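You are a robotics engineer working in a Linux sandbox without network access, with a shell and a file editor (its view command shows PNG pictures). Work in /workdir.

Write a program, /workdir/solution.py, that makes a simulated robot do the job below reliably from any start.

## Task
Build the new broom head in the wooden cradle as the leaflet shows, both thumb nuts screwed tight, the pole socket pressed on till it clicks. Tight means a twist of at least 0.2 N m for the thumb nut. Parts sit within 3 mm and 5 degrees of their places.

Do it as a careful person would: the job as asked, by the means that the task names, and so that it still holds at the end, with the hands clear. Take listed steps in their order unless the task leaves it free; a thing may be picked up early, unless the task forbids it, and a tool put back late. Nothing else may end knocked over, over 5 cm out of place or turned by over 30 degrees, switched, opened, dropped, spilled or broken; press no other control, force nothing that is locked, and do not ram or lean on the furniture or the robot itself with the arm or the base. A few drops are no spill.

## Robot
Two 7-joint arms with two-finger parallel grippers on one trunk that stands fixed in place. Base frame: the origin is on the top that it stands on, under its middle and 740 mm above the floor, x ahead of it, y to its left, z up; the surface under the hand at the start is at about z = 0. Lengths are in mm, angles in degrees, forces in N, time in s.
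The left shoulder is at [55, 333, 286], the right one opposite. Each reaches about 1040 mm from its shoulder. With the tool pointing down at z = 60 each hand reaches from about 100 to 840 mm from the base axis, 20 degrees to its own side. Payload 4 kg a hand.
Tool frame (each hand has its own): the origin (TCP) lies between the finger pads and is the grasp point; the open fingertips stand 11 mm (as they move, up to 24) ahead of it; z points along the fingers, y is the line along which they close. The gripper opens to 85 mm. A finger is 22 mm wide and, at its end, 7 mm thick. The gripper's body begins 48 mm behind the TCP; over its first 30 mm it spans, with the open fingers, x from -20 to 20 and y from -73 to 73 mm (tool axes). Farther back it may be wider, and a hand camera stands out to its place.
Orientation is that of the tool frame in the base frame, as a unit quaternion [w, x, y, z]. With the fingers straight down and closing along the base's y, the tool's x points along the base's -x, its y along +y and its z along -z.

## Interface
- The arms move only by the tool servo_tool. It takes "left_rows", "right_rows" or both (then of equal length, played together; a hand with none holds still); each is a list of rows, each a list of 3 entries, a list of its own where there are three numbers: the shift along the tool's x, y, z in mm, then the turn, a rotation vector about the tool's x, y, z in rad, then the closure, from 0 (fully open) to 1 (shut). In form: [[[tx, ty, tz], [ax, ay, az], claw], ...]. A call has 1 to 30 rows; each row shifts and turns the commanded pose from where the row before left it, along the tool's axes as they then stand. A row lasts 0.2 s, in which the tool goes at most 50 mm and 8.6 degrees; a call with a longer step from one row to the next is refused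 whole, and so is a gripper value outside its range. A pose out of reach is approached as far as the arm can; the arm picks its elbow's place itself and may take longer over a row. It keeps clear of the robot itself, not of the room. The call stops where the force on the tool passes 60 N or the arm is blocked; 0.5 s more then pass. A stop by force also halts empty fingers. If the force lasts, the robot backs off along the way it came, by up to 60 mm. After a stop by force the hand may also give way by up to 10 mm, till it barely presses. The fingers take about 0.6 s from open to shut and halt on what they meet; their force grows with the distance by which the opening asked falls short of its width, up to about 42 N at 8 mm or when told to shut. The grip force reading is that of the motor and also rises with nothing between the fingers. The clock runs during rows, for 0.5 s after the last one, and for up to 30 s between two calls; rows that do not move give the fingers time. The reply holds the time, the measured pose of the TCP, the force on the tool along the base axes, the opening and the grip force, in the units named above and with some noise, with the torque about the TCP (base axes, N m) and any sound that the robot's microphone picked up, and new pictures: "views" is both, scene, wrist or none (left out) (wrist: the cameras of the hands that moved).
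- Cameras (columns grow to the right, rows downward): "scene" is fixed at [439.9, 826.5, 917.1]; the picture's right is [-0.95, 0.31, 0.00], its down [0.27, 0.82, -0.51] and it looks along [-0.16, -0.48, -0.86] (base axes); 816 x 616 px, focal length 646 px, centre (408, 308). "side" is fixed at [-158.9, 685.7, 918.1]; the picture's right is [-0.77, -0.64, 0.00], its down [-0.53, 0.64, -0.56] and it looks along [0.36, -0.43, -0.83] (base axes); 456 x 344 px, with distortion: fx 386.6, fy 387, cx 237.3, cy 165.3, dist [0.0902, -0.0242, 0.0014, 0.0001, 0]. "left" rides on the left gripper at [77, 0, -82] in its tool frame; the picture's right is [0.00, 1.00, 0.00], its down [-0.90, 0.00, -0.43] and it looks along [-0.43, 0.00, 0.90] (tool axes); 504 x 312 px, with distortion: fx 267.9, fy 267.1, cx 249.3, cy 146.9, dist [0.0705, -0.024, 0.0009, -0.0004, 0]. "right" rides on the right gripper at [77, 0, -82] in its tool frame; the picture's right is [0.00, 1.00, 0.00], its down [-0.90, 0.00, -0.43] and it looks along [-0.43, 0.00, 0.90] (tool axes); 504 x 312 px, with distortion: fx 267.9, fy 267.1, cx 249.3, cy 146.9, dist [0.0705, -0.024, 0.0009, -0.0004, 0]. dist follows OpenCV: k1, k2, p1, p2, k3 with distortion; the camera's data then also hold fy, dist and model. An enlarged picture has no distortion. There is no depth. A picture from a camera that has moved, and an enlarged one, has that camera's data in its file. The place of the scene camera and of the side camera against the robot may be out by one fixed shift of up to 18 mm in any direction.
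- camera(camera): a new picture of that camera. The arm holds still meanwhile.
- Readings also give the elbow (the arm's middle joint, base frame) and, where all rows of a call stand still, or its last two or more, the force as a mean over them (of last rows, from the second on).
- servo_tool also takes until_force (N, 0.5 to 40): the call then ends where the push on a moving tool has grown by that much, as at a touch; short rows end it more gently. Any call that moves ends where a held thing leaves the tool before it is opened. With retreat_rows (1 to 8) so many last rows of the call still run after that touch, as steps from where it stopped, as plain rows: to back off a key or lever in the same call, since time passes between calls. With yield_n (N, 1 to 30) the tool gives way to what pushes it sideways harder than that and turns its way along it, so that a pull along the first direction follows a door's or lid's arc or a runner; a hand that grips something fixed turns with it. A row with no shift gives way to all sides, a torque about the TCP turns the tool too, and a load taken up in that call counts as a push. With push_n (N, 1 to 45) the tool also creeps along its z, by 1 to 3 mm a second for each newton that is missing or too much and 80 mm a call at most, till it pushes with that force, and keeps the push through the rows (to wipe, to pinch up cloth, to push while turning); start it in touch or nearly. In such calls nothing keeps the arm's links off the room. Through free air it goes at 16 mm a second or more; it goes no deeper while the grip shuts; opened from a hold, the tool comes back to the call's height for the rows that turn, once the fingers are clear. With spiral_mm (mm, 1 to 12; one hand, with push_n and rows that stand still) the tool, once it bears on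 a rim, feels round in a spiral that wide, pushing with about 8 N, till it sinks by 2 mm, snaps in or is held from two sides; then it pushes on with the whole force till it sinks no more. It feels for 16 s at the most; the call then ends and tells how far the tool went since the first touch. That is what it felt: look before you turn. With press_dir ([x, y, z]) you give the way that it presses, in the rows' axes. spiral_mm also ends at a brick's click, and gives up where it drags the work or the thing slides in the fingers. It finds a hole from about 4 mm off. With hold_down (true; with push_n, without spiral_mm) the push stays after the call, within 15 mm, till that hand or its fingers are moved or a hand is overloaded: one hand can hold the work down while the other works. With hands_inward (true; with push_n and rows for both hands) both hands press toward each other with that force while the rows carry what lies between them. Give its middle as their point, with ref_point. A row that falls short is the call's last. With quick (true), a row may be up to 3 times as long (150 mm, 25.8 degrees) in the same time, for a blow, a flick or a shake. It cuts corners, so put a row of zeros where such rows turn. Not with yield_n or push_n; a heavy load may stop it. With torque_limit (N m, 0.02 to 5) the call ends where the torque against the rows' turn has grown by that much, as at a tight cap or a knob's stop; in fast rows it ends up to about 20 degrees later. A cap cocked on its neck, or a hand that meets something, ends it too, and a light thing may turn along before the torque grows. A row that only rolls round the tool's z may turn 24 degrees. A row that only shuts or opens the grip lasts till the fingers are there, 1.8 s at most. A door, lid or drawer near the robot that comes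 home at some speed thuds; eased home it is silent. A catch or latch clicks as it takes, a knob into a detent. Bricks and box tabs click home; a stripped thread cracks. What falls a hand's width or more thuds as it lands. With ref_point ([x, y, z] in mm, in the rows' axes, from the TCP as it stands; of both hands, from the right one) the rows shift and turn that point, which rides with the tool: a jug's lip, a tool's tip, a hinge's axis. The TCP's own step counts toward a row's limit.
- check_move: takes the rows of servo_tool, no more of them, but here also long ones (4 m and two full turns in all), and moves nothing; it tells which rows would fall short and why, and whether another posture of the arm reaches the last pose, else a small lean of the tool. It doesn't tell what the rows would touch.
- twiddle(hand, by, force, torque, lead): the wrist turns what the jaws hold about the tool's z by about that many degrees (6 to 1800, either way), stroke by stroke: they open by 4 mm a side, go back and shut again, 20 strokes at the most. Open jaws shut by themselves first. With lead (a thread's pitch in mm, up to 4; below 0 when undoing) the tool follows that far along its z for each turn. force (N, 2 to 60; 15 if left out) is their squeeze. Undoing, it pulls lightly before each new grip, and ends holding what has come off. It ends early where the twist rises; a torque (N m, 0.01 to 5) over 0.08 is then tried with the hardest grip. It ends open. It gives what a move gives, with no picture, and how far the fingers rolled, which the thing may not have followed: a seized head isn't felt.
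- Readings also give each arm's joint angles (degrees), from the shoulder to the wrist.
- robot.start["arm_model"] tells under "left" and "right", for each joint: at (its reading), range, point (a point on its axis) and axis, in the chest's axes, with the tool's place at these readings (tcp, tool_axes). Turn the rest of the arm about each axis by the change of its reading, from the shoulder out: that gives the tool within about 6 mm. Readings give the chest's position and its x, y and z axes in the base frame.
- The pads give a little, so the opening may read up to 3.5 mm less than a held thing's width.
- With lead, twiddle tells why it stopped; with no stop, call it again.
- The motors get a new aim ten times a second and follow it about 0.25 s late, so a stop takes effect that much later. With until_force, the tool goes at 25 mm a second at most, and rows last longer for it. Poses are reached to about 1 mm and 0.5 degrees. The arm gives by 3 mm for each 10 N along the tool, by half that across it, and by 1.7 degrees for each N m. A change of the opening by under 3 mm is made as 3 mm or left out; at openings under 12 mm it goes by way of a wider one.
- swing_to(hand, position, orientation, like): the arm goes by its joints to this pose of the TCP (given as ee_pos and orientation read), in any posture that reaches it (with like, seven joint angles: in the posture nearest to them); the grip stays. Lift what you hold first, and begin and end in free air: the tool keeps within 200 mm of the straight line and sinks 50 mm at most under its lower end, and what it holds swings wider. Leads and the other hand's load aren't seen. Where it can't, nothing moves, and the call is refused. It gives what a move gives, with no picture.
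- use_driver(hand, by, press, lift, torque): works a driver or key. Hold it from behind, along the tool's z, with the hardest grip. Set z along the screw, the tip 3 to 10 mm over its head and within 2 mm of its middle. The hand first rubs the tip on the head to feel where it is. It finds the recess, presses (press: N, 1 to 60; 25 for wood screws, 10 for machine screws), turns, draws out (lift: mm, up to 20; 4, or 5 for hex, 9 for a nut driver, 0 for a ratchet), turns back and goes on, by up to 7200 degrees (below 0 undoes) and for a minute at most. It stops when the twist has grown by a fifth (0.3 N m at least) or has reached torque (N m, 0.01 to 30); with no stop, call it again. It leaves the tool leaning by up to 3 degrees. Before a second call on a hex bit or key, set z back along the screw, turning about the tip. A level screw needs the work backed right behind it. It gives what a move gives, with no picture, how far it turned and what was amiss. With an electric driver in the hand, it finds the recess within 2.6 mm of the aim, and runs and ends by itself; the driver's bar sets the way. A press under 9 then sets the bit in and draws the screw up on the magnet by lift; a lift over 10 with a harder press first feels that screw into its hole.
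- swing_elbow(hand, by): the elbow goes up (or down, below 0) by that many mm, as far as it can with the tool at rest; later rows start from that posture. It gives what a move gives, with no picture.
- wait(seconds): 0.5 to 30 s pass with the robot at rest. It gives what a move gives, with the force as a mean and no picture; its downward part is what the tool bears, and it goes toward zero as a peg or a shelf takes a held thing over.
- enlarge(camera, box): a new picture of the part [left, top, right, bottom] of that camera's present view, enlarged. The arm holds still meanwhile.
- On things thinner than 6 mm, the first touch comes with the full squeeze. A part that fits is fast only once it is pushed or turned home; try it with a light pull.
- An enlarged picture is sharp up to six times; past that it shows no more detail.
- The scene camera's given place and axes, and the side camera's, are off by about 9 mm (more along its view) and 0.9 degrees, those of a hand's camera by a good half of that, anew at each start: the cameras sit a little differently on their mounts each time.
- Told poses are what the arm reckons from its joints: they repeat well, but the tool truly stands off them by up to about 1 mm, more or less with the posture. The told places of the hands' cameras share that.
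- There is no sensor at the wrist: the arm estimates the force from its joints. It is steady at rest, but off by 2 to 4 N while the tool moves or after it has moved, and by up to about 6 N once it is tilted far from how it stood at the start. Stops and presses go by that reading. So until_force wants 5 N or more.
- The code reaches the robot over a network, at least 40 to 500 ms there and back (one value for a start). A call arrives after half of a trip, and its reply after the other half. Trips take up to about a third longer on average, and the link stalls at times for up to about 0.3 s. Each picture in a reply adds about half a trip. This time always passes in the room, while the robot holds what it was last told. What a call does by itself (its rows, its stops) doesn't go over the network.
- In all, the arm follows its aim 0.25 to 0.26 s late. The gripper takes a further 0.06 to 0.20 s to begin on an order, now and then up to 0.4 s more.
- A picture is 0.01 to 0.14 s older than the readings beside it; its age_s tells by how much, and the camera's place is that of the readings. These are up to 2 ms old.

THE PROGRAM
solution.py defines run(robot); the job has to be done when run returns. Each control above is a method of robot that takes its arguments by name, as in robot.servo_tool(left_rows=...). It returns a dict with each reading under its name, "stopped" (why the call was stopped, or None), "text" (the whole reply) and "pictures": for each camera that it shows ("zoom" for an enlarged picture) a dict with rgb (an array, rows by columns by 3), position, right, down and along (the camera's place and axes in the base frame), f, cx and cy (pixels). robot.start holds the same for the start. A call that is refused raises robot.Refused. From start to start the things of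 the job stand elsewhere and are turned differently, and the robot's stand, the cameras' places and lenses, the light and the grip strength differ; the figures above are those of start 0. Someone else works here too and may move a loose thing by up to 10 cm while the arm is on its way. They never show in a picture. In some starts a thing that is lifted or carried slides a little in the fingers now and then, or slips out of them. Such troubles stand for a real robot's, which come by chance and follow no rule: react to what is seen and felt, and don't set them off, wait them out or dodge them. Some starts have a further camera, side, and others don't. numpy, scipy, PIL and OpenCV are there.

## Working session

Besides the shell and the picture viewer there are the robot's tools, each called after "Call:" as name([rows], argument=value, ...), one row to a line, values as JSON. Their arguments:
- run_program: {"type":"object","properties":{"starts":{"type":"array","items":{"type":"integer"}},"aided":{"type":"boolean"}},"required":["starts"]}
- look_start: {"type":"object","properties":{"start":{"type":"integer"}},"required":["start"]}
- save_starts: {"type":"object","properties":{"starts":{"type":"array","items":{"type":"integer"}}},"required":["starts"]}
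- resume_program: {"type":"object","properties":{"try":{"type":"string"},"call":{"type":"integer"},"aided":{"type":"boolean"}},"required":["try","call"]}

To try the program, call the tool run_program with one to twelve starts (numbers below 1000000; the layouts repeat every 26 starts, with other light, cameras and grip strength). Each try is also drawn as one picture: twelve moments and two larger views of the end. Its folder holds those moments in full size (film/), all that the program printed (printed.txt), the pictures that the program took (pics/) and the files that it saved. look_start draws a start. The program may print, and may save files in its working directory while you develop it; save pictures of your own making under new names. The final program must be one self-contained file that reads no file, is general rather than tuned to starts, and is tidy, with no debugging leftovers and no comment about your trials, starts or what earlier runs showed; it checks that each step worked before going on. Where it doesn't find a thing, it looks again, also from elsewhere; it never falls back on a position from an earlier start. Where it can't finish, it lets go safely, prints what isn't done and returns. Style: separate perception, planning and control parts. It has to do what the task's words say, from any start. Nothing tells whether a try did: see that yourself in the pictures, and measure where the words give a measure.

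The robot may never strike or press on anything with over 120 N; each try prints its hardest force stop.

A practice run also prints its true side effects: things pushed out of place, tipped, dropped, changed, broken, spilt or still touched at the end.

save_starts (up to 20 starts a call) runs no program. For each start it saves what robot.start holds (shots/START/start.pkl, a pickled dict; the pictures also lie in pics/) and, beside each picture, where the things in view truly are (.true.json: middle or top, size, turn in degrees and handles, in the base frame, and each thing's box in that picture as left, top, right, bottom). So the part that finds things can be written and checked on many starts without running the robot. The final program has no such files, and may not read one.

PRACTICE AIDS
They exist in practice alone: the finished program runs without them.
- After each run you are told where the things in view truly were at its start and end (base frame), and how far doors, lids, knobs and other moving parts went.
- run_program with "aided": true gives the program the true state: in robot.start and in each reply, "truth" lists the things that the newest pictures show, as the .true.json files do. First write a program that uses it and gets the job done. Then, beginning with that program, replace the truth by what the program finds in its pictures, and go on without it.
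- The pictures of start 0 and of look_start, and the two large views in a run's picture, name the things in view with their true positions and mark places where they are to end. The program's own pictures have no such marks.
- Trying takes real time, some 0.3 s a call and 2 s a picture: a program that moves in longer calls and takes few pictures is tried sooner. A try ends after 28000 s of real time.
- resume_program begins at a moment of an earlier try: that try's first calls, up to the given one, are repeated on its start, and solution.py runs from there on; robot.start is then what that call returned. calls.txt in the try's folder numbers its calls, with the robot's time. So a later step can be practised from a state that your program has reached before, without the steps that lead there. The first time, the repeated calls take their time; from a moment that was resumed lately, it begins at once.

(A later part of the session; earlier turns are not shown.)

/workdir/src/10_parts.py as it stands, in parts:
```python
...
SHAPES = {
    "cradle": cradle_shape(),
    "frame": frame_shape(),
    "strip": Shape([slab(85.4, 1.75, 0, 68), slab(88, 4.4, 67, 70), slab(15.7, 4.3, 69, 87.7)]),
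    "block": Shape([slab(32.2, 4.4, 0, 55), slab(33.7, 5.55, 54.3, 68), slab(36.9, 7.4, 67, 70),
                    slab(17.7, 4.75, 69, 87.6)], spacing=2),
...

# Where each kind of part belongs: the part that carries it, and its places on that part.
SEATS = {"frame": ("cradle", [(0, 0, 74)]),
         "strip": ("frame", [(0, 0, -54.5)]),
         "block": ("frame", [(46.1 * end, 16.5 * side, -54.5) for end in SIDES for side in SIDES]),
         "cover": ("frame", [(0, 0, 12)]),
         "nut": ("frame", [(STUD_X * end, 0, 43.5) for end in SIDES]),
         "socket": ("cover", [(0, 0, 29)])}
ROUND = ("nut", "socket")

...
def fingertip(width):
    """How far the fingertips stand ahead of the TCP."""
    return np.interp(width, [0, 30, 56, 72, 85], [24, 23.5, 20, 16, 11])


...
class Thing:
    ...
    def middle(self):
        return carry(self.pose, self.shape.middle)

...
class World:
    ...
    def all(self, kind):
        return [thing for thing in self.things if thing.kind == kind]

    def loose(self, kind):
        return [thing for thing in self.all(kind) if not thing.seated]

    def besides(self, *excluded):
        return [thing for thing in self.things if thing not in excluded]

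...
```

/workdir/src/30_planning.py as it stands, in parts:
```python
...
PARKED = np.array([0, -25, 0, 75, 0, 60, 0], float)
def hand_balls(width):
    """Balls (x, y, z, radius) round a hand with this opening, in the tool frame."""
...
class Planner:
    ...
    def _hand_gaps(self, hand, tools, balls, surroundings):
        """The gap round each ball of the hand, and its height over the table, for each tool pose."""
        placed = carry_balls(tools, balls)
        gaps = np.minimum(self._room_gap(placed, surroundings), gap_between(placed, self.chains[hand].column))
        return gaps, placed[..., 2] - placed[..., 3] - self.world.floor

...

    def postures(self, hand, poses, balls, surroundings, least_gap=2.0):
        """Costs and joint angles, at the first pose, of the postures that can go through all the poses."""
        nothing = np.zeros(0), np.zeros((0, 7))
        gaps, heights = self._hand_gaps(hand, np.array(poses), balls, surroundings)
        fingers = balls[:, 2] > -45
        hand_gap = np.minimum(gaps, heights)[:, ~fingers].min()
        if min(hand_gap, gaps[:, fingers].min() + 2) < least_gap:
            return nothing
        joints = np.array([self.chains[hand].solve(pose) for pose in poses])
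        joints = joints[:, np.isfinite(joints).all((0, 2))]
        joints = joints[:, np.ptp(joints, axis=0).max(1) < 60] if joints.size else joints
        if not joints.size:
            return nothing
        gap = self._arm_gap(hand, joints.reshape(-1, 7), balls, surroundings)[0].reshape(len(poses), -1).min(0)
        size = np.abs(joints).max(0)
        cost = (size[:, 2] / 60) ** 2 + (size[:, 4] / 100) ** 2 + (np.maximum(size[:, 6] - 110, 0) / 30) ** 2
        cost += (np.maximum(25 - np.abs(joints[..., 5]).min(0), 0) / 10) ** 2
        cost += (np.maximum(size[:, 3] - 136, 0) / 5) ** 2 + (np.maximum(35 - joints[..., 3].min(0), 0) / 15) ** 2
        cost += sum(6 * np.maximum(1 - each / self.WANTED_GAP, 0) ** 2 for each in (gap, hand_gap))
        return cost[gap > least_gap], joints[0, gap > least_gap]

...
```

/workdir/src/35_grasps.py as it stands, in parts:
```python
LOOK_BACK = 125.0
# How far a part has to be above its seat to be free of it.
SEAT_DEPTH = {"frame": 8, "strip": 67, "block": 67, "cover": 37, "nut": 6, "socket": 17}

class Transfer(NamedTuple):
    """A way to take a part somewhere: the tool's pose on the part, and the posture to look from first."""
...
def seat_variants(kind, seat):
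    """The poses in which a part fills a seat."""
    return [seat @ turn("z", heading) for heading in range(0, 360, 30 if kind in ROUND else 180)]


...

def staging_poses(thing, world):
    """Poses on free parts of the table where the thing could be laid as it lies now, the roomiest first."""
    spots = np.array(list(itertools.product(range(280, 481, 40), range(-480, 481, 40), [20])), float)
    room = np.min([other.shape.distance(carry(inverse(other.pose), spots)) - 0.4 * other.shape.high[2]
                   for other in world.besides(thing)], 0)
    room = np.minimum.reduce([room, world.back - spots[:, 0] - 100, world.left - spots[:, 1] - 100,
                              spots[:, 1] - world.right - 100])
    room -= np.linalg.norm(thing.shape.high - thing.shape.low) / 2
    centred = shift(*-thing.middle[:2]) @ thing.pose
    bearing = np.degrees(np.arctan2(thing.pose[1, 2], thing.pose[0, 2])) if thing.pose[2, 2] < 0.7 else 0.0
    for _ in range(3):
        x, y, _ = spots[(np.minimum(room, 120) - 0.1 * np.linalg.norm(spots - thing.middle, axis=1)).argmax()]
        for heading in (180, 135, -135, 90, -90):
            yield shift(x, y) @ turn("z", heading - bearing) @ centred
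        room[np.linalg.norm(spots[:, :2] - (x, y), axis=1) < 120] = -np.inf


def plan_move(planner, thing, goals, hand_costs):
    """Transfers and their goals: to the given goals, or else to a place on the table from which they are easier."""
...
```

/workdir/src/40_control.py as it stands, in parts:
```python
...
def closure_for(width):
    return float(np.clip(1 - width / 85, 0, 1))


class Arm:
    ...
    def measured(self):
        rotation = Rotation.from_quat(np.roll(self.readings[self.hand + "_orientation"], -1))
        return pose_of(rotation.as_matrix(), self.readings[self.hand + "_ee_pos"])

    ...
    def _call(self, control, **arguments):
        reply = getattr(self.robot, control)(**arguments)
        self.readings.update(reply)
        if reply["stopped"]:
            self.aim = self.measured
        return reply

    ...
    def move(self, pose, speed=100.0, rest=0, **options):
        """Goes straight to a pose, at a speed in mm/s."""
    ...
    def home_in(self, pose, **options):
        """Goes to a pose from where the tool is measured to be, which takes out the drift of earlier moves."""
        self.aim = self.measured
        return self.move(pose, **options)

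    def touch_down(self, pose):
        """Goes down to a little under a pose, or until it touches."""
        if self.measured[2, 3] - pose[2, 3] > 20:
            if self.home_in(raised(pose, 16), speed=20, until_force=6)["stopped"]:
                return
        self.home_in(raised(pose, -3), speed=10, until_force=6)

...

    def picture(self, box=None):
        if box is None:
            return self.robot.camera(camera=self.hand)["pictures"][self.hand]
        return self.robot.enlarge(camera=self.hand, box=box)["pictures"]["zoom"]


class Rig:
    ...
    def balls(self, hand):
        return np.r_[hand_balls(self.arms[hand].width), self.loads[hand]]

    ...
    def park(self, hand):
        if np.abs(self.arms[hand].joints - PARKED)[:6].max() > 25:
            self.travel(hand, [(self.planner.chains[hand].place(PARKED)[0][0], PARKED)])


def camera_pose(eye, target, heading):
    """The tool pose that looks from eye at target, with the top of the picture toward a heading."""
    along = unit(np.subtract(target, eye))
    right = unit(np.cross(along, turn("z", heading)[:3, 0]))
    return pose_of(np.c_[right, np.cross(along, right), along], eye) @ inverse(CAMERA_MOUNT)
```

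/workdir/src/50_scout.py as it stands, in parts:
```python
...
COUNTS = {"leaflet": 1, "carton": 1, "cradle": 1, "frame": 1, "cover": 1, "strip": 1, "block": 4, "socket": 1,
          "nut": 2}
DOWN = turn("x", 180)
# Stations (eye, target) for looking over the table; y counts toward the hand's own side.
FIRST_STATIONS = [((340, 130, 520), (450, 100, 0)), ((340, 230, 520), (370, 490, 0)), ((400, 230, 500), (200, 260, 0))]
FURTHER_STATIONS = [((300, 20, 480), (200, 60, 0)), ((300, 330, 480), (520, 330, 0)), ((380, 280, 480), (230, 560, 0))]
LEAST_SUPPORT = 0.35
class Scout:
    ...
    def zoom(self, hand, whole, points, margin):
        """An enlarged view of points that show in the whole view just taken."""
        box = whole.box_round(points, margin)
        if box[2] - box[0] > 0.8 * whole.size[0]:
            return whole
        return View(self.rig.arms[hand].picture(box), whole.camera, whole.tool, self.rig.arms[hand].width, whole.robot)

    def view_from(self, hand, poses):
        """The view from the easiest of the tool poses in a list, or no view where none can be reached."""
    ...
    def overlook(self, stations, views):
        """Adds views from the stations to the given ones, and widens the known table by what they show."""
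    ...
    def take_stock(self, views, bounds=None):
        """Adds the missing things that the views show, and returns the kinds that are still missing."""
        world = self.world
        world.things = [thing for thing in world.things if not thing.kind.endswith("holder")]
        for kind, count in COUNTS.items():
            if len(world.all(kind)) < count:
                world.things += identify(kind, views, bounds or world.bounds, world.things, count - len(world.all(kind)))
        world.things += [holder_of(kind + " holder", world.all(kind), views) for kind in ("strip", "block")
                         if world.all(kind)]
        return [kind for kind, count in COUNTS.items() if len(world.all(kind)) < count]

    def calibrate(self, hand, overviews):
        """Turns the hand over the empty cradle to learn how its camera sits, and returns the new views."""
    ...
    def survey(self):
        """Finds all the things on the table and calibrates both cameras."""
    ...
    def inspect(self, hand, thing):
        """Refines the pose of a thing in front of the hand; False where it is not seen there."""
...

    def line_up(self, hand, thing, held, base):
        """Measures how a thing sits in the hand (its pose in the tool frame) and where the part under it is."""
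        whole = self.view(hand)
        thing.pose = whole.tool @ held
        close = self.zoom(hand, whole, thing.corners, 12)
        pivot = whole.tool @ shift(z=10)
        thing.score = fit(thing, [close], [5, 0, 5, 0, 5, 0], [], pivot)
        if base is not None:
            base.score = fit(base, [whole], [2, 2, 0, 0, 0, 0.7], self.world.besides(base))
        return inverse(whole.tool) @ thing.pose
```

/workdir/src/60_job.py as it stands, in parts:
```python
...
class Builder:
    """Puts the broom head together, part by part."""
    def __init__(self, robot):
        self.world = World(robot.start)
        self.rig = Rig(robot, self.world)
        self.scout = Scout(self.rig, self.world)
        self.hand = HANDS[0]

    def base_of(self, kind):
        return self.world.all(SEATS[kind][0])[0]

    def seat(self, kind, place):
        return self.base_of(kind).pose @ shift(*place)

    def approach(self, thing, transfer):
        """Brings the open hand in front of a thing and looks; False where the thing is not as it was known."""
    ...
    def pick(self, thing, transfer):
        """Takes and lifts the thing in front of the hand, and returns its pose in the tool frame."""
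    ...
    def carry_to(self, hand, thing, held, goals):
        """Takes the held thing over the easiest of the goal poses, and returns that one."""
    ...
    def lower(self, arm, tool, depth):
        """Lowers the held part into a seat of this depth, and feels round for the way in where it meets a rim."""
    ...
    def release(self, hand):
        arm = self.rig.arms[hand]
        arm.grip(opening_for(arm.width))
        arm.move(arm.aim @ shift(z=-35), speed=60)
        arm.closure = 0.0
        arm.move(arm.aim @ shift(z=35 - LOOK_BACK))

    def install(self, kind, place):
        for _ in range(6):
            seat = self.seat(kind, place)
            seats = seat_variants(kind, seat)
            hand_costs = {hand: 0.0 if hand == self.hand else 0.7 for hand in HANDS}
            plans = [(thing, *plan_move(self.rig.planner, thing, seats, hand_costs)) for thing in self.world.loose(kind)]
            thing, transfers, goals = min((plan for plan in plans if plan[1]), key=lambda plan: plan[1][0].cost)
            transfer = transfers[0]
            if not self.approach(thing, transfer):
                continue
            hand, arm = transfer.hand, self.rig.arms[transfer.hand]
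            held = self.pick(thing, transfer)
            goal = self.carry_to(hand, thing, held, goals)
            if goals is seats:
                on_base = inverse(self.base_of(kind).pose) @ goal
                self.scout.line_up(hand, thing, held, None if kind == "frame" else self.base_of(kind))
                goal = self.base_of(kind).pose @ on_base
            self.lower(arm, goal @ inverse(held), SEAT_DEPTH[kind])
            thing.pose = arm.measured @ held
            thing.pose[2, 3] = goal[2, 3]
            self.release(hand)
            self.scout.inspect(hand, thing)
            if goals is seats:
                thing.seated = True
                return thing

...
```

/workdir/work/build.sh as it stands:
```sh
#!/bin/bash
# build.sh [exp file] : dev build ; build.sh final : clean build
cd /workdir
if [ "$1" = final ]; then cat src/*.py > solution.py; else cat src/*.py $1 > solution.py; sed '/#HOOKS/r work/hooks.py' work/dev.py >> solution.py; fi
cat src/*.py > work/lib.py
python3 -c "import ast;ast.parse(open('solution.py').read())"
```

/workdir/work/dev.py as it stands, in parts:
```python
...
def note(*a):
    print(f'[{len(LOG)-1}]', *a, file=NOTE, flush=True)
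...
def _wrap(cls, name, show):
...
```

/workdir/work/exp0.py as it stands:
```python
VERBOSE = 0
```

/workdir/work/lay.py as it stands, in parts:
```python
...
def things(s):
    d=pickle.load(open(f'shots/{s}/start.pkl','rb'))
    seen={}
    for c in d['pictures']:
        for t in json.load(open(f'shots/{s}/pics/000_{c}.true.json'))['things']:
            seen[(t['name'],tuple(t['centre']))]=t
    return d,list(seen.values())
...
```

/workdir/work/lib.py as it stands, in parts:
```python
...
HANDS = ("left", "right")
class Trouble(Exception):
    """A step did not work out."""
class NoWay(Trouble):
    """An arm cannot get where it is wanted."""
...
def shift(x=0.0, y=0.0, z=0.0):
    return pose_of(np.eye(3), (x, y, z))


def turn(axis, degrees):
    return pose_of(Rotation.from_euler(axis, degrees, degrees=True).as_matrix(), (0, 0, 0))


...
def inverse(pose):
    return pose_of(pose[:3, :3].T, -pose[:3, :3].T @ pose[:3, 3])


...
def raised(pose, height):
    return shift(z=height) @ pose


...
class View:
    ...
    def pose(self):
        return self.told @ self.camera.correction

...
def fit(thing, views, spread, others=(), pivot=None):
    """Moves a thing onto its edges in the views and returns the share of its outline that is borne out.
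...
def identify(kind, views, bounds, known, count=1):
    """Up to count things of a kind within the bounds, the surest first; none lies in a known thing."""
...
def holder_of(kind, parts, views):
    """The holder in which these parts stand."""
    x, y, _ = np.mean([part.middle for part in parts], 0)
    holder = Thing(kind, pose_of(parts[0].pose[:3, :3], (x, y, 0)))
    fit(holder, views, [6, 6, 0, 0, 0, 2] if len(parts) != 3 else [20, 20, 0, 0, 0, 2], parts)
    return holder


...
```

```bash
cd /workdir && python3 - <<'EOF'
p='src/10_parts.py'; s=open(p).read()
s=s.replace('''# Where each kind of part belongs: the part that carries it, and its places on that part.
''','''# Where each kind of part is set down: the part that carries it, and its places on that part.
''')
s=s.replace('''"socket": ("cover", [(0, 0, 29)])}
''','''"socket": ("cover", [(0, 0, 40)])}
# How much farther down a part goes when it is screwed or pressed home.
HOME_TRAVEL = {"nut": 5.5, "socket": 11.0}
''')
open(p,'w').write(s)
p='src/35_grasps.py'; s=open(p).read()
s=s.replace('"socket": 17}','"socket": 6}')
s=s.replace('''def staging_poses(''','''def plan_upright(planner, thing, height, width, hand_costs):
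    """The hand, tool pose and posture for working on a seated thing from straight above, with room to turn."""
    options = []
    for hand in HANDS:
        surroundings = planner.surroundings(hand, PARKED, [thing])
        tools = [shift(*thing.pose[:3, 3]) @ shift(z=height) @ turn("z", heading) @ DOWN for heading in range(0, 360, 30)]
        crowding = max(0.0, planner.WANTED_GAP - planner.hand_gap(hand, tools, hand_balls(width), surroundings))
        for tool in tools:
            costs, joints = planner.postures(hand, [tool @ shift(z=-LOOK_BACK), tool], hand_balls(width), surroundings)
            if len(costs):
                costs = costs + hand_costs[hand] + crowding / 3 + (joints[:, 6] / 90) ** 2
                options.append((costs.min(), hand, tool, joints[costs.argmin()]))
    if not options:
        raise NoWay(f"no hand can get over the {thing.kind}")
    return min(options, key=lambda option: option[0])[1:]


def staging_poses(''')
s=s.replace('LOOK_BACK = 125.0\n','LOOK_BACK = 125.0\nDOWN = turn("x", 180)\n')
open(p,'w').write(s)
p='src/30_planning.py'; s=open(p).read()
s=s.replace('''    def postures(self''','''    def hand_gap(self, hand, poses, balls, surroundings):
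        """The least gap round the hand behind its fingers, over all the tool poses."""
        return np.minimum(*self._hand_gaps(hand, np.array(poses), balls[balls[:, 2] < -45], surroundings)).min()

    def postures(self''')
open(p,'w').write(s)
p='src/40_control.py'; s=open(p).read()
s=s.replace('''    def picture(self''','''    def screw(self, degrees, torque, lead):
        reply = self._call("twiddle", hand=self.hand, by=degrees, force=20, torque=torque, lead=lead)
        self.aim, self.closure = self.measured, closure_for(self.width)
        return reply

    def picture(self''')
open(p,'w').write(s)
p='src/50_scout.py'; s=open(p).read()
s=s.replace('DOWN = turn("x", 180)\n','')
s=s.replace('''    def line_up(self''','''    def look_round(self, hand, point, distance, lean, count):
        """Yields views of a point from up to count sides."""
        bearing = np.degrees(np.arctan2(*(self.rig.planner.chains[hand].shoulder - point)[1::-1]))
        for side in (60, -60, 180, 0, 120, -120):
            if count:
                eyes = [(heading, point + distance * (turn("z", heading) @ turn("y", lean))[:3, 2])
                        for heading in bearing + side + np.array([0, -20, 20])]
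                for view in self.view_from(hand, [camera_pose(eye, point, heading + roll) for heading, eye in eyes
                                                  for roll in (0, 45, -45, 90, -90, 180)]):
                    count -= 1
                    yield view

    def examine(self, hand, thing):
        """Measures the place of a seated thing, its height too, from two sides."""
        views = [self.zoom(hand, whole, thing.corners, 14) for whole in self.look_round(hand, thing.middle, 260, 45, 2)]
        thing.score = fit(thing, views, [3, 3, 12, 0, 0, 0], self.world.besides(thing))
        return thing.score > LEAST_SUPPORT

    def search(self, hand, point):
        """Looks again round a point, and over the whole table if a loose thing is still missing then."""
        world = self.world
        views = list(self.look_round(hand, np.r_[point[:2], 0], 430, 20, 3))
        for thing in [thing for kind in SEATS for thing in world.loose(kind)]:
            if np.linalg.norm(thing.middle[:2] - point[:2]) < 200:
                world.things.remove(thing)
        x0, x1, y0, y1 = world.bounds
        bounds = max(x0, point[0] - 260), min(x1, point[0] + 260), max(y0, point[1] - 260), min(y1, point[1] + 260)
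        if set(self.take_stock(views, bounds)) & set(SEATS):
            self.take_stock(self.overlook(FIRST_STATIONS + FURTHER_STATIONS, views))

    def line_up(self''')
s=s.replace('''        world.things = [thing for thing in world.things if not thing.kind.endswith("holder")]
        for kind, count in COUNTS.items():
            if len(world.all(kind)) < count:
                world.things += identify(kind, views, bounds or world.bounds, world.things, count - len(world.all(kind)))
        world.things += [holder_of(kind + " holder", world.all(kind), views) for kind in ("strip", "block")
                         if world.all(kind)]
''','''        for kind, count in COUNTS.items():
            known = [thing for thing in world.things if thing.kind in COUNTS]
            if len(world.all(kind)) < count:
                found = identify(kind, views, bounds or world.bounds, known, count - len(world.all(kind)))
                world.things += found
                if found and kind + " holder" in SHAPES and not world.all(kind + " holder"):
                    world.things.append(holder_of(kind + " holder", found, views))
''')
open(p,'w').write(s)
p='src/60_job.py'; s=open(p).read()
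a=s.index('    def install(self'); 
s=s[:a]+'''    def hand_costs(self):
        return {hand: 0.0 if hand == self.hand else 0.7 for hand in HANDS}

    def bring(self, kind, place):
        """One go at taking a loose part to its place; returns the part once it is there."""
        seats = seat_variants(kind, self.seat(kind, place))
        plans = [(thing, *plan_move(self.rig.planner, thing, seats, self.hand_costs()))
                 for thing in self.world.loose(kind)]
        if not any(plan[1] for plan in plans):
            raise NoWay(f"no {kind} was found that a hand can take")
        thing, transfers, goals = min((plan for plan in plans if plan[1]), key=lambda plan: plan[1][0].cost)
        transfer = transfers[0]
        self.focus = thing.middle
        if not self.approach(thing, transfer):
            return None
        hand, arm = transfer.hand, self.rig.arms[transfer.hand]
        held = self.pick(thing, transfer)
        goal = self.carry_to(hand, thing, held, goals)
        if goals is seats:
            on_base = inverse(self.base_of(kind).pose) @ goal
            self.scout.line_up(hand, thing, held, None if kind == "frame" else self.base_of(kind))
            goal = self.base_of(kind).pose @ on_base
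        self.lower(arm, goal @ inverse(held), SEAT_DEPTH[kind])
        thing.pose = arm.measured @ held
        thing.pose[2, 3] = goal[2, 3]
        self.release(hand)
        self.scout.inspect(hand, thing)
        thing.seated = goals is seats
        return thing if thing.seated else None

    def install(self, kind, place):
        for _ in range(6):
            try:
                thing = self.bring(kind, place)
                if thing:
                    return thing
            except Trouble:
                self.release(self.hand)
                self.scout.search(self.hand, self.focus)
        raise Trouble(f"the {kind} could not be put in its place")

    def get_over(self, thing, height, width):
        """Brings a hand straight over a seated thing, and returns the arm and its pose at this height on the thing."""
        hand, tool, joints = plan_upright(self.rig.planner, thing, height, width, self.hand_costs())
        self.approach(thing, Transfer(0, hand, inverse(thing.pose) @ tool, width, joints))
        tool[:2, 3] = thing.pose[:2, 3]
        arm = self.rig.arms[hand]
        arm.closure = closure_for(width)
        arm.move(raised(tool, 35))
        arm.move(raised(tool, 22), speed=40)
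        return arm, tool

    def tighten(self, nut):
        arm, tool = self.get_over(nut, 27, 42)
        arm.home_in(tool, speed=25, until_force=10)
        for _ in range(6):
            if arm.screw(1800, 0.4, 1)["stopped"]:
                break
        self.release(arm.hand)
        self.scout.examine(arm.hand, nut)

    def press(self, socket):
        arm, tool = self.get_over(socket, 60 + fingertip(0), 0)
        arm.touch_down(tool)
        for force in (25, 45):
            arm.move(arm.aim, rest=10, push_n=force)
        arm.move(raised(arm.aim, 40))
        self.release(arm.hand)
        self.scout.examine(arm.hand, socket)

    def build(self):
        self.scout.survey()
        for kind, (_, places) in SEATS.items():
            for place in places[len([thing for thing in self.world.all(kind) if thing.seated]):]:
                thing = self.install(kind, place)
                if kind == "nut":
                    self.tighten(thing)
                elif kind == "socket":
                    self.press(thing)
        for hand in HANDS:
            self.rig.park(hand)


def run(robot):
    Builder(robot).build()
'''
s=s.replace("        self.hand = HANDS[0]\n","        self.hand = HANDS[0]\n        self.focus = np.array([350.0, 0.0, 0.0])\n")
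open(p,'w').write(s)
EOF
cat >> work/hooks.py <<'EOF'
_wrap(Scout, 'examine', _s_inspect); _wrap(Builder, 'bring', lambda s, a, r, pre: 1 if pre is None else '')
def _verbose(cls, name):
    f = getattr(cls, name)
    def g(*a, **k):
        global VERBOSE
        v = VERBOSE; VERBOSE = 1
        try: return f(*a, **k)
        finally: VERBOSE = v
    setattr(cls, name, g)
if globals().get('TALK'): _verbose(Builder, 'press'); _verbose(Builder, 'tighten')
if globals().get('SKIP_NUTS'): Builder.tighten = lambda s, n: None
EOF
echo 'TALK = 1' > work/exp0.py; work/build.sh work/exp0.py
```

```text
(no output)
```

Call:
run_program(starts=[4], aided=true)

```text
start 4: the program ran to its end; ended at 1093 s after 435 calls; force stops 0; side effects: none; picture: runs/012_start4/film.png
truly, at the start (base frame, mm): slotted frame middle [238.0, -13.0, 25.0], turned -149.0 degrees; bristle block middle [194.0, 626.0, 50.0], turned -115.0 degrees; bristle block middle [245.0, 602.0, 50.0], turned -115.0 degrees; bristle block middle [152.0, 536.0, 50.0], turned -115.0 degrees; bristle block middle [203.0, 512.0, 50.0], turned -115.0 degrees; squeegee strip middle [356.0, 556.0, 50.0], turned -102.0 degrees; head cover middle [362.0, -198.0, 23.0], turned -178.0 degrees; thumb nut middle [508.0, -25.0, 8.0], turned -67.0 degrees; thumb nut middle [420.0, 181.0, 8.0], turned -28.0 degrees; pole socket middle [356.0, 156.0, 15.0], turned -116.0 degrees; bristle holder middle [199.0, 569.0, 18.0], turned -115.0 degrees; leaflet middle [563.0, 313.0, 133.0], turned -91.0 degrees; refill carton middle [610.0, -180.0, 60.0], turned -96.0 degrees; strip holder middle [355.0, 556.0, 15.0], turned -102.0 degrees
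truly, at the end (base frame, mm): slotted frame middle [251.0, 261.0, 99.0], turned -90.0 degrees; bristle block middle [235.0, 214.0, 64.0], turned 90.0 degrees; bristle block middle [268.0, 214.0, 64.0], turned 90.0 degrees; bristle block middle [267.0, 306.0, 64.0], turned 90.0 degrees; bristle block middle [234.0, 306.0, 64.0], turned 90.0 degrees; head cover middle [251.0, 260.0, 109.0], turned -90.0 degrees; thumb nut middle [250.0, 363.0, 120.0], turned -8.0 degrees; thumb nut middle [251.0, 159.0, 120.0], turned -50.0 degrees; pole socket middle [251.0, 260.0, 145.0], turned 59.0 degrees
```

```bash
cd /workdir && cut -c1-200 runs/012_start4/notes.txt
```

```text
[16] take_stock missing [] le0.24 ca0.23 cr0.34 fr0.47 co0.33 st0.34 st0.00 bl0.25 bl0.24 bl0.24 bl0.22 bl0.00 so0.31 nu0.31 nu0.31
[47] take_stock missing [] cr0.34 le0.26 ca0.26 fr0.53 co0.41 st0.36 st0.00 bl0.37 bl0.30 bl0.26 bl0.25 bl0.00 so0.38 nu0.57 nu0.46
[51] inspect frame r True sup 0.79 mid [238.1 -12.7  24.5] moved [ 0.5  0.1 -0.   0.   0.   0.2] TRUE-EST [-0.1 -0.3  0.5]
[57] pick right cost 0.8 tilt 0 w 56.0 t 157
[59] line_up frame sup 0.69 slid [ 0.4 -0.  -0.5  0.  -0.5 -0. ] TRUE-EST [ 0.3 -0.3  0.7]
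[62] touch_down err [ 0.1  0.5 -0. ] F [-1.3, 0.1, 2.0]
[66] inspect frame r True sup 0.77 mid [249.9 260.8  98.4] moved [ 0.1  0.  -0.   0.  -0.   0.1] TRUE-EST [0.1 0.2 0.6]
[66] bring 
[66] install frame done ------
[71] inspect strip l True sup 0.79 mid [357.3 556.5  49.9] moved [-0.4  0.   0.   0.  -0.   0.3] TRUE-EST [-1.3 -0.5  0.1]
[77] pick left cost 2.0 tilt 15 w 9.1 t 189
[80] line_up strip sup 0.67 slid [-3.9  0.   4.1  0.  -1.1  0. ] base 0.72 [ 0.2  0.4  0.   0.  -0.   0. ] TRUE-EST [ 0.9  1.3 -0.5]
[83] touch_down err [ 0.6 -0.4 66.5] F [-0.4, -2.4, -1.1]
[85] touch_down err [ 0.2 -0.2 63.6] F [0.3, -0.9, -0.6]
[87] touch_down err [-0.6 -0.8 62.2] F [0.5, -0.5, 0.8]
[89] touch_down err [ 0.5  0.8 61.7] F [1.2, -1.9, -1.1]
[92] touch_down err [-0.  -0.2  1.5] F [1.5, -0.1, -0.6]
[97] inspect strip l True sup 0.86 mid [249.6 261.4  63.3] moved [-1.4  0.2 -0.   0.   0.  -0.1] TRUE-EST [ 0.4 -0.4  0.7]
[97] bring 
[97] install strip done ------
[100] inspect block l True sup 0.81 mid [245.5 602.8  49.8] moved [-0.  -0.2 -0.  -0.  -0.  -0.3] TRUE-EST [-0.5 -0.8  0.2]
[106] pick left cost 0.4 tilt 0 w 9.9 t 233
[109] line_up block sup 0.69 slid [-2.3 -0.   0.4  0.   4.9 -0. ] base 0.70 [ 0.5  0.4 -0.   0.  -0.   0. ] TRUE-EST [0.6 0.9 0. ]
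[113] touch_down err [-0.2 -0.4 12.2] F [-0.4, -1.7, 0.6]
[115] touch_down err [ 1.  -0.7 13. ] F [0.0, -3.6, -0.8]
[117] touch_down err [ 0.4 -0.5 12.6] F [-0.5, -4.6, -1.3]
[119] touch_down err [-0.5  0.1 12.9] F [0.5, -4.1, 0.5]
[121] touch_down err [-0.7  0.4 12.1] F [1.4, -1.4, 0.6]
[123] touch_down err [ 0.2  0.1 12.3] F [0.0, -0.7, 0.8]
[125] touch_down err [ 0.2 -0.6 12.3] F [-0.5, -2.5, 0.2]
[127] touch_down err [ 0.9 -1.7 12.6] F [0.3, -1.0, -0.6]
[129] touch_down err [ 0.3 -0.9 12.7] F [0.1, -2.4, -1.3]
[131] touch_down err [ 0.4 -0.6 12.8] F [0.0, -2.8, -1.9]
[133] touch_down err [ 0.6  0.2 12.8] F [2.4, -4.0, -1.6]
[135] touch_down err [-0.3  1.2 12.7] F [3.3, -3.3, -2.3]
[137] touch_down err [-0.8  0.2 12.5] F [2.1, -1.8, -2.1]
[139] touch_down err [0.7 0.2 0.5] F [1.3, -1.6, 0.4]
[144] inspect block l True sup 0.88 mid [267.2 215.9  63.2] moved [-1.4 -0.  -0.   0.  -0.  -0.1] TRUE-EST [-0.2 -0.9  0.8]
[144] bring 
[144] install block done ------
[147] inspect block l True sup 0.74 mid [195.2 626.5  49.8] moved [-0.  -0.4 -0.  -0.  -0.  -0.1] TRUE-EST [-1.2 -0.5  0.2]
[153] pick left cost 0.9 tilt 15 w 9.9 t 301
[156] line_up block sup 0.48 slid [-4.9 -0.   3.5  0.  -6.6 -0. ] base 0.69 [ 0.1 -1.1 -0.   0.  -0.   0.5] TRUE-EST [ 0.4  1.2 -0.5]
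[160] touch_down err [ 0.3 -0.7 12.9] F [-0.3, -1.0, -0.3]
[162] touch_down err [-0.5 -0.6 13. ] F [0.7, -3.3, 1.9]
[164] touch_down err [ 0.4 -0.3 13.1] F [0.6, -3.9, 0.2]
[166] touch_down err [ 0.3  0.2 12.8] F [-0.4, -3.4, 0.2]
[168] touch_down err [-0.1  0.7 12.9] F [-0.1, -2.3, 0.2]
[170] touch_down err [ 0.4  0.5 13. ] F [0.3, -1.2, 1.3]
[172] touch_down err [-0.1 -1.1 12. ] F [1.1, -1.5, -0.4]
[174] touch_down err [-0.  -1.  13.3] F [0.7, -4.5, -0.1]
[176] touch_down err [ 0.7 -1.5 12.7] F [1.0, -2.4, -0.5]
[178] touch_down err [ 0.3 -0.7 12.7] F [-0.1, -2.5, -1.8]
[180] touch_down err [-0.   0.2 12.6] F [-0.5, -1.1, 0.2]
[182] touch_down err [ 0.6 -0.5 12.9] F [-0.3, -1.6, -0.1]
[184] touch_down err [-0.   0.6 12.7] F [0.2, -0.4, -1.0]
[186] touch_down err [-0.1  0.4  0.9] F [-0.1, 0.1, 0.5]
[191] inspect block l True sup 0.77 mid [235.  216.3  63.1] moved [-1.6 -0.1 -0.  -0.   0.   0. ] TRUE-EST [ 0.  -1.3  0.9]
[191] bring 
[191] install block done ------
[194] inspect block l True sup 0.70 mid [152.3 535.9  49.8] moved [-0.1 -0.7 -0.  -0.  -0.  -0.3] TRUE-EST [-0.3  0.1  0.2]
[200] pick left cost 1.8 tilt 15 w 9.9 t 369
[204] line_up block sup 0.70 slid [-1.6 -0.   1.8  0.  -1.2 -0. ] base 0.75 [-0.7 -0.8 -0.  -0.   0.  -0.3] TRUE-EST [-0.2  0.7 -0.3]
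[208] touch_down err [ 0.5 -0.1 12.2] F [0.2, -1.6, -0.4]
[210] touch_down err [-0.4 -0.5 11.7] F [-0.8, -2.1, 1.2]
[212] touch_down err [ 0.2  0.1 12.1] F [0.2, -1.4, 0.6]
[214] touch_down err [0.3 0.2 0.3] F [0.5, -2.2, 0.6]
[219] inspect block l True sup 0.81 mid [267.1 308.3  63.4] moved [-1.2 -0.1 -0.   0.  -0.  -0.1] TRUE-EST [-0.1 -0.3  0.6]
[219] bring 
[219] install block done ------
[222] inspect block l True sup 0.73 mid [202.9 512.6  49.8] moved [ 0.5 -0.2 -0.   0.  -0.  -0.1] TRUE-EST [ 0.1 -0.6  0.2]
[228] pick left cost 5.5 tilt 30 w 9.9 t 409
[232] line_up block sup 0.59 slid [-0.4 -0.  -1.7  0.   1.4 -0. ] base 0.77 [ 0.   0.2  0.   0.  -0.   0.1] TRUE-EST [0.3 1.7 0.2]
[236] touch_down err [ 0.5 -0.3 12.1] F [0.5, -1.8, 0.2]
[238] touch_down err [-0.  -0.8 12.3] F [0.0, -4.4, -0.7]
[240] touch_down err [ 0.2 -0.3 12.6] F [1.6, -4.2, -0.8]
[242] touch_down err [ 0.1  0.1 12.3] F [-0.6, -2.7, -0.6]
[244] touch_down err [ 0.1  0.5 12.1] F [1.9, -0.5, -0.6]
[246] touch_down err [-0.4  0.1 12.1] F [2.3, -2.1, 1.9]
[248] touch_down err [-0.2 -0.4 12.3] F [1.0, -2.7, 1.0]
[250] touch_down err [ 0.7 -1.4 12.4] F [1.3, -4.5, 1.0]
[252] touch_down err [ 0.3 -1.4 12.1] F [0.9, -1.4, 1.7]
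[254] touch_down err [ 0.3 -0.5 12.5] F [1.2, -1.5, 0.2]
[256] touch_down err [-0.3 -0.  12.1] F [0.4, -1.8, 0.2]
[258] touch_down err [ 0.   1.1 12.3] F [1.1, -2.4, 0.0]
[260] touch_down err [-0.3  0.3  0.1] F [1.0, -1.7, -0.1]
[265] inspect block l True sup 0.76 mid [234.  307.2  63.3] moved [-1.4  0.2 -0.   0.   0.  -0.1] TRUE-EST [ 0.  -0.2  0.7]
[265] bring 
[265] install block done ------
[269] inspect cover r True sup 0.82 mid [ 361.8 -197.7   22.7] moved [-0.2 -0.1 -0.   0.   0.  -0.1] TRUE-EST [ 0.2 -0.3  0.3]
[275] pick right cost 1.1 tilt 0 w 56.0 t 478
[278] line_up cover sup 0.47 slid [-0.9 -0.   1.8 -0.   0.1  0. ] base 0.00 [0. 0. 0. 0. 0. 0.] TRUE-EST [ 0.2  0.6 -0.6]
[282] touch_down err [0.2 0.7 0.2] F [-0.6, 1.3, 2.0]
[286] inspect cover r True sup 0.73 mid [250.7 261.7 108.6] moved [ 0.   0.3  0.  -0.   0.  -0. ] TRUE-EST [0.3 0.3 0.4]
[286] bring 
[286] install cover done ------
[289] inspect nut r True sup 0.70 mid [420.3 180.9   7.9] moved [-0.1 -0.1  0.  -0.  -0.  -0. ] TRUE-EST [-0.3  0.1  0.1]
[295] pick right cost 0.0 tilt 0 w 26.9 t 512
[298] line_up nut sup 0.68 slid [-6.5 -0.   6.9 -0.  -0.6  0. ] base 0.82 [ 0.2  0.8  0.  -0.   0.  -0.1] TRUE-EST [ 0.5 -0.4 -0.4]
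[301] touch_down err [ 0.2 -0.1  0.5] F [-1.7, 2.7, -0.1]
[306] inspect nut r True sup 0.69 mid [250.5 158.9 125. ] moved [ 0.4 -0.1 -0.  -0.  -0.  -0. ] TRUE-EST [-0.5  0.1  1. ]
[306] bring 
[306] install nut done ------
[307]    529s/637 swing r [250.5, 158.9, 268.8] w 85.1 j7 -8.1 F[-0.4, 2.8, 0.2] M[-0.39, -0.17, -0.13]  
[309] inspect nut r True sup 0.65 mid [250.6 160.  125. ] moved [ 0.1  1.1 -0.   0.  -0.   0. ] TRUE-EST [-0.6 -1.   1. ]
[310]    531s/639 servo r [250.4, 159.9, 179.4] w 41.6 j7 -8.3 F[-0.2, 1.3, 1.1] M[-0.24, -0.26, -0.23]  
[311]    532s/640 servo r [250.2, 159.7, 165.7] w 41.6 j7 -8.3 F[-2.4, 0.2, 1.9] M[0.26, -0.21, -0.16]  
[312]    534s/642 servo r [251.3, 160.5, 144.1] w 41.6 j7 -8.6 F[-2.0, 0.4, 0.6] M[-0.01, -0.47, 0.0] {'until_force': 10} 
[313]    597s/754 twidd r [249.5, 157.8, 142.8] w 40.8 j7 -168.8 F[-1.9, -0.3, -2.0] M[0.22, -0.32, 0.02]   fingers rolled: 900.0 strokes: 6
[314]    669s/898 twidd r [249.5, 156.9, 142.6] w 40.8 j7 -171.0 F[-2.5, 0.2, -0.3] M[0.11, -0.35, -0.12]   fingers rolled: 900.0 strokes: 6
[315]    718s/1007 twidd r [248.7, 157.7, 141.5] w 40.3 j7 -47.5 F[-3.8, 1.1, -0.4] M[-0.04, -0.64, -0.03]  the twist at the wrist rose to the torque asked for fingers rolled: 373.0 strokes: 5
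[316]    719s/1009 servo r [248.7, 157.7, 141.5] w 56.3 j7 -47.5 F[-3.8, 1.1, -0.4] M[-0.03, -0.63, -0.03]  
[317]    721s/1010 servo r [248.8, 157.5, 177.0] w 56.3 j7 -47.2 F[-0.6, 0.3, -1.4] M[0.07, -0.16, -0.08]  
[318]    722s/1012 servo r [249.3, 157.2, 267.4] w 85.1 j7 -46.5 F[-2.4, 2.5, -4.3] M[-0.18, -0.33, 0.04]  
[319]    725s/1014 swing r [323.0, 116.8, 257.6] w 85.1 j7 -74.1 F[-1.9, 0.4, 1.1] M[0.23, -0.5, -0.04]  
[322]    730s/1019 swing r [152.9, 151.0, 247.2] w 85.1 j7 -5.1 F[1.7, 0.7, -0.8] M[0.17, 0.16, -0.01]  
[324] examine nut r True sup 0.80 mid [249.4 157.8 119.4] moved [-1.3 -2.2 -5.6  0.  -0.  -0. ] TRUE-EST [-0.4  0.2  0.6]
[328] inspect nut r True sup 0.77 mid [508.7 -24.9   7.9] moved [ 0.6  0.3 -0.   0.   0.  -0. ] TRUE-EST [-0.7 -0.1  0.1]
[334] pick right cost 1.0 tilt 15 w 26.9 t 747
[338] line_up nut sup 0.74 slid [-2.2  0.   3.2 -0.   2.2  0. ] base 0.74 [ 0.3 -2.6 -0.   0.  -0.   0.1] TRUE-EST [0.8 0.4 0.6]
[341] touch_down err [0.  0.8 5.3] F [-1.1, -0.9, 0.7]
[343] touch_down err [ 0.3 -0.1  5.1] F [-0.3, -0.8, 1.7]
[345] touch_down err [0.  0.4 5.2] F [-2.0, 0.4, 0.9]
[347] touch_down err [ 0.1 -0.2  5.1] F [-1.4, 1.7, 0.3]
[349] touch_down err [-0.1  0.1  5.1] F [-1.6, 0.4, 0.6]
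[351] touch_down err [0.  0.3 5.1] F [-1.9, 0.9, 0.0]
[353] touch_down err [-0.3  0.4  5. ] F [-2.7, 0.9, 0.0]
[355] touch_down err [ 0.1 -0.4  4.9] F [-1.5, 0.4, 0.0]
[357] touch_down err [0.5 0.2 4.9] F [-2.6, -1.1, 0.9]
[359] touch_down err [0.4 0.3 4.9] F [-1.9, 3.0, 1.0]
[361] touch_down err [-0.5 -0.4  4.5] F [-0.8, -0.6, 0.5]
[363] touch_down err [-0.2  0.   1.7] F [-2.4, -2.2, -3.2]
[368] inspect nut r True sup 0.75 mid [251.  363.8 125.7] moved [ 1.4 -0.  -0.   0.  -0.  -0. ] TRUE-EST [ 0.  -0.8  0.3]
[368] bring 
[368] install nut done ------
[369]    798s/1145 swing r [502.3, 51.8, 411.9] w 85.1 j7 -23.3 F[-0.2, 1.1, -1.3] M[0.06, -0.15, -0.11]  
[370]    801s/1148 swing r [503.6, -291.6, 498.6] w 85.1 j7 6.5 F[-1.0, 2.4, -1.0] M[-0.08, -0.06, 0.05]  
[371]    803s/1150 swing r [413.2, -327.7, 762.9] w 85.1 j7 -0.1 F[-0.2, -0.9, -0.7] M[-0.05, -0.08, 0.4]  
[372]    806s/1153 swing l [250.9, 363.7, 269.4] w 85.1 j7 -10.1 F[-0.4, -0.1, -2.1] M[0.1, 0.08, 0.23]  
[374] inspect nut l True sup 0.72 mid [251.1 363.5 125.7] moved [-0.2 -0.1  0.  -0.   0.   0. ] TRUE-EST [-0.1 -0.5  0.3]
[375]    808s/1156 servo l [251.4, 362.9, 179.6] w 41.9 j7 -16.2 F[-0.5, -1.4, -0.9] M[0.36, 0.09, 0.22]  
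[376]    810s/1158 servo l [251.3, 363.2, 166.3] w 41.9 j7 -17.8 F[-0.1, -0.6, -1.5] M[0.07, 0.07, 0.28]  
[377]    811s/1159 servo l [251.0, 363.3, 145.1] w 41.9 j7 -21.3 F[0.1, 0.0, -0.5] M[0.16, 0.07, 0.25] {'until_force': 10} 
[378]    880s/1390 twidd l [250.8, 363.2, 142.4] w 40.8 j7 165.7 F[0.6, -0.6, -0.8] M[0.07, 0.31, 0.18]   fingers rolled: 1010.0 strokes: 6
[379]    952s/1618 twidd l [251.1, 362.6, 141.5] w 40.3 j7 164.1 F[1.9, 0.3, -0.6] M[0.01, 0.44, -0.01]   fingers rolled: 900.0 strokes: 6
[380]    990s/1741 twidd l [250.2, 362.6, 140.9] w 40.3 j7 52.0 F[-0.7, 0.5, 0.3] M[-0.07, 0.19, 0.01]  the twist at the wrist rose to the torque asked for fingers rolled: 244.0 strokes: 4
[381]    991s/1743 servo l [250.2, 362.6, 140.9] w 56.3 j7 52.0 F[-0.6, 0.5, 0.3] M[-0.07, 0.21, 0.01]  
[382]    992s/1744 servo l [250.2, 363.2, 176.2] w 56.3 j7 56.5 F[0.3, 0.6, -0.3] M[-0.08, 0.2, 0.0]  
[383]    994s/1746 servo l [249.2, 363.6, 266.3] w 85.1 j7 62.0 F[-0.2, -1.3, -0.4] M[0.25, 0.17, 0.09]  
[384]    997s/1750 swing l [232.1, 321.7, 217.6] w 85.1 j7 54.5 F[-1.4, 0.4, -2.2] M[0.09, 0.18, -0.04]  
[385]    1000s/1754 swing l [250.3, 279.5, 258.3] w 85.1 j7 47.3 F[0.7, 0.8, -1.3] M[0.09, 0.31, 0.06]  
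[388]    1006s/1761 swing l [222.5, 442.8, 257.9] w 85.1 j7 -44.6 F[-0.7, -0.9, -1.0] M[0.05, -0.09, 0.17]  
[390] examine nut l True sup 0.84 mid [250.1 363.  119.5] moved [-0.6  1.  -6.1  0.   0.   0. ] TRUE-EST [-0.1 -0.   0.5]
[393] inspect socket l True sup 0.66 mid [356.  155.8  14.8] moved [  -2.6   -0.5   59.2 -178.5    0.    -7.8] TRUE-EST [-0.   0.2  0.2]
[393] bring 
[397] inspect socket l True sup 0.62 mid [358.  154.6  14.8] moved [-0.   2.4  0.2  0.1  0.   0. ] TRUE-EST [-2.   1.4  0.2]
[403] pick left cost 15.6 tilt 32 w 29.1 t 1041
[407] line_up socket sup 0.59 slid [-1.2 -0.   3.8 -0.  -0.4  0. ] base 0.76 [-0.6 -1.2 -0.  -0.   0.  -0.3] TRUE-EST [-0.5  0.8  0.1]
[410] touch_down err [-0.4 -0.5 -1.3] F [-1.2, 1.3, 3.7]
[415] inspect socket l True sup 0.46 mid [252.3 262.1 155.9] moved [-2.2  0.1 -0.   0.  -0.  -1.3] TRUE-EST [-1.3 -1.1 -0.9]
[415] bring 
[415] install socket done ------
[416]    1062s/1850 swing l [252.2, 262.1, 335.0] w 85.1 j7 11.4 F[-0.2, 0.8, -2.5] M[0.11, 0.04, 0.0]  
[418] inspect socket l True sup 0.50 mid [251.  260.5 155.9] moved [ 2.1 -0.3  0.  -0.   0.   1.2] TRUE-EST [ 0.   0.5 -0.9]
[419]    1064s/1853 servo l [251.1, 261.1, 244.7] w 0.0 j7 10.6 F[0.6, 0.3, 0.3] M[0.08, 0.28, 0.26]  
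[420]    1065s/1855 servo l [251.6, 261.0, 231.9] w 0.0 j7 10.6 F[1.3, -2.0, 0.0] M[0.3, 0.31, 0.24]  
[421]    1066s/1856 servo l [250.4, 260.2, 225.4] w 0.0 j7 10.8 F[1.3, -0.1, 0.3] M[0.13, 0.25, 0.27] {'until_force': 6} 
[422]    1069s/1860 servo l [252.3, 260.4, 208.3] w 0.0 j7 11.4 F[1.7, -0.4, 1.8] M[0.11, 0.17, 0.23] {'until_force': 6} 
[422] touch_down err [ 1.1 -0.1 -1.6] F [1.7, -0.4, 1.8]
[423]    1072s/1872 servo l [252.9, 260.1, 198.7] w 0.0 j7 11.1 F[-2.6, 1.9, 25.4] M[0.38, 0.26, 0.23] {'push_n': 25}  heard: snap
[424]    1075s/1887 servo l [253.0, 260.1, 198.7] w 0.0 j7 11.0 F[-6.6, 3.4, 44.7] M[0.41, 0.37, 0.21] {'push_n': 45} 
[425]    1076s/1890 servo l [252.1, 261.0, 222.7] w 0.0 j7 11.6 F[-0.1, -1.5, -0.9] M[0.21, 0.09, -0.03]  
[426]    1077s/1891 servo l [251.8, 260.9, 222.5] w 16.0 j7 11.5 F[-0.2, -1.4, -0.8] M[0.2, 0.08, -0.03]  
[427]    1078s/1892 servo l [251.5, 260.9, 257.8] w 16.0 j7 11.7 F[-0.2, -0.2, -0.5] M[0.02, 0.12, 0.04]  
[428]    1080s/1894 servo l [251.2, 261.0, 347.7] w 85.1 j7 11.7 F[0.0, 2.2, -0.8] M[-0.29, 0.0, 0.03]  
[429]    1083s/1896 swing l [208.7, 187.7, 288.3] w 85.1 j7 50.5 F[0.5, -1.0, -0.9] M[0.3, 0.3, 0.2]  
[432]    1089s/1903 swing l [265.4, 343.1, 287.9] w 85.1 j7 -48.9 F[-1.0, 0.8, -0.8] M[-0.15, -0.08, 0.14]  
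[434] examine socket l True sup 0.73 mid [251.6 261.  145.1] moved [ -0.7   0.2 -10.8  -0.   -0.    0. ] TRUE-EST [-0.6 -1.  -0.1]
```

View /workdir/runs/012_start4/film.png

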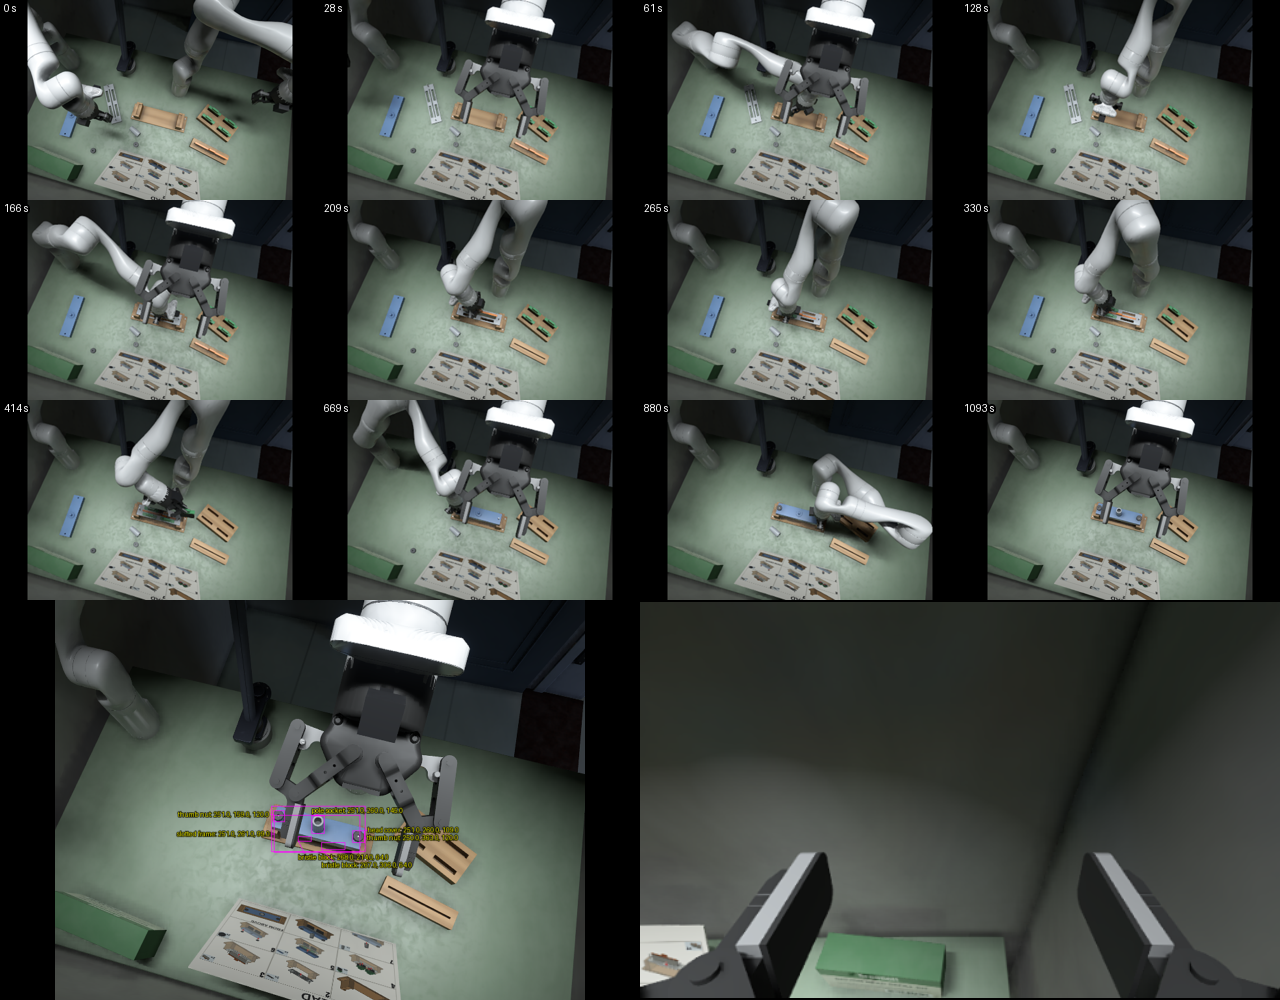

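```bash
cd /workdir
cat > work/exp1.py <<'EOF'
VERBOSE = 1; RESUME = ('012_start4', 160)
def run(robot):
    b = Builder(robot); arm = b.rig.arms[b.hand]
    arm.aim = arm.measured; p0 = arm.measured
    down = lambda: (arm.measured[:3, :3].T @ [0, 0, -1]).tolist()
    for off in ((0, 0), (0.8, -1.5), (-0.8, 2.5)):
        arm.home_in(shift(*off) @ raised(p0, 5), speed=20)
        arm.home_in(shift(*off) @ raised(p0, 0), speed=10, until_force=6)
        r = arm.move(arm.aim, rest=2, push_n=10, spiral_mm=3, press_dir=down())
        note(r['stopped'], arm.measured[:3, 3] - p0[:3, 3], [(t['name'][:5], t['centre']) for t in robot.camera(camera=b.hand).get('truth', []) if 'frame' in t['name']])
        arm.home_in(raised(arm.measured, p0[2, 3] + 5 - arm.measured[2, 3]), speed=20)
    print(open('notes.txt').read())
EOF
work/build.sh work/exp1.py
```

```text
(no output)
```

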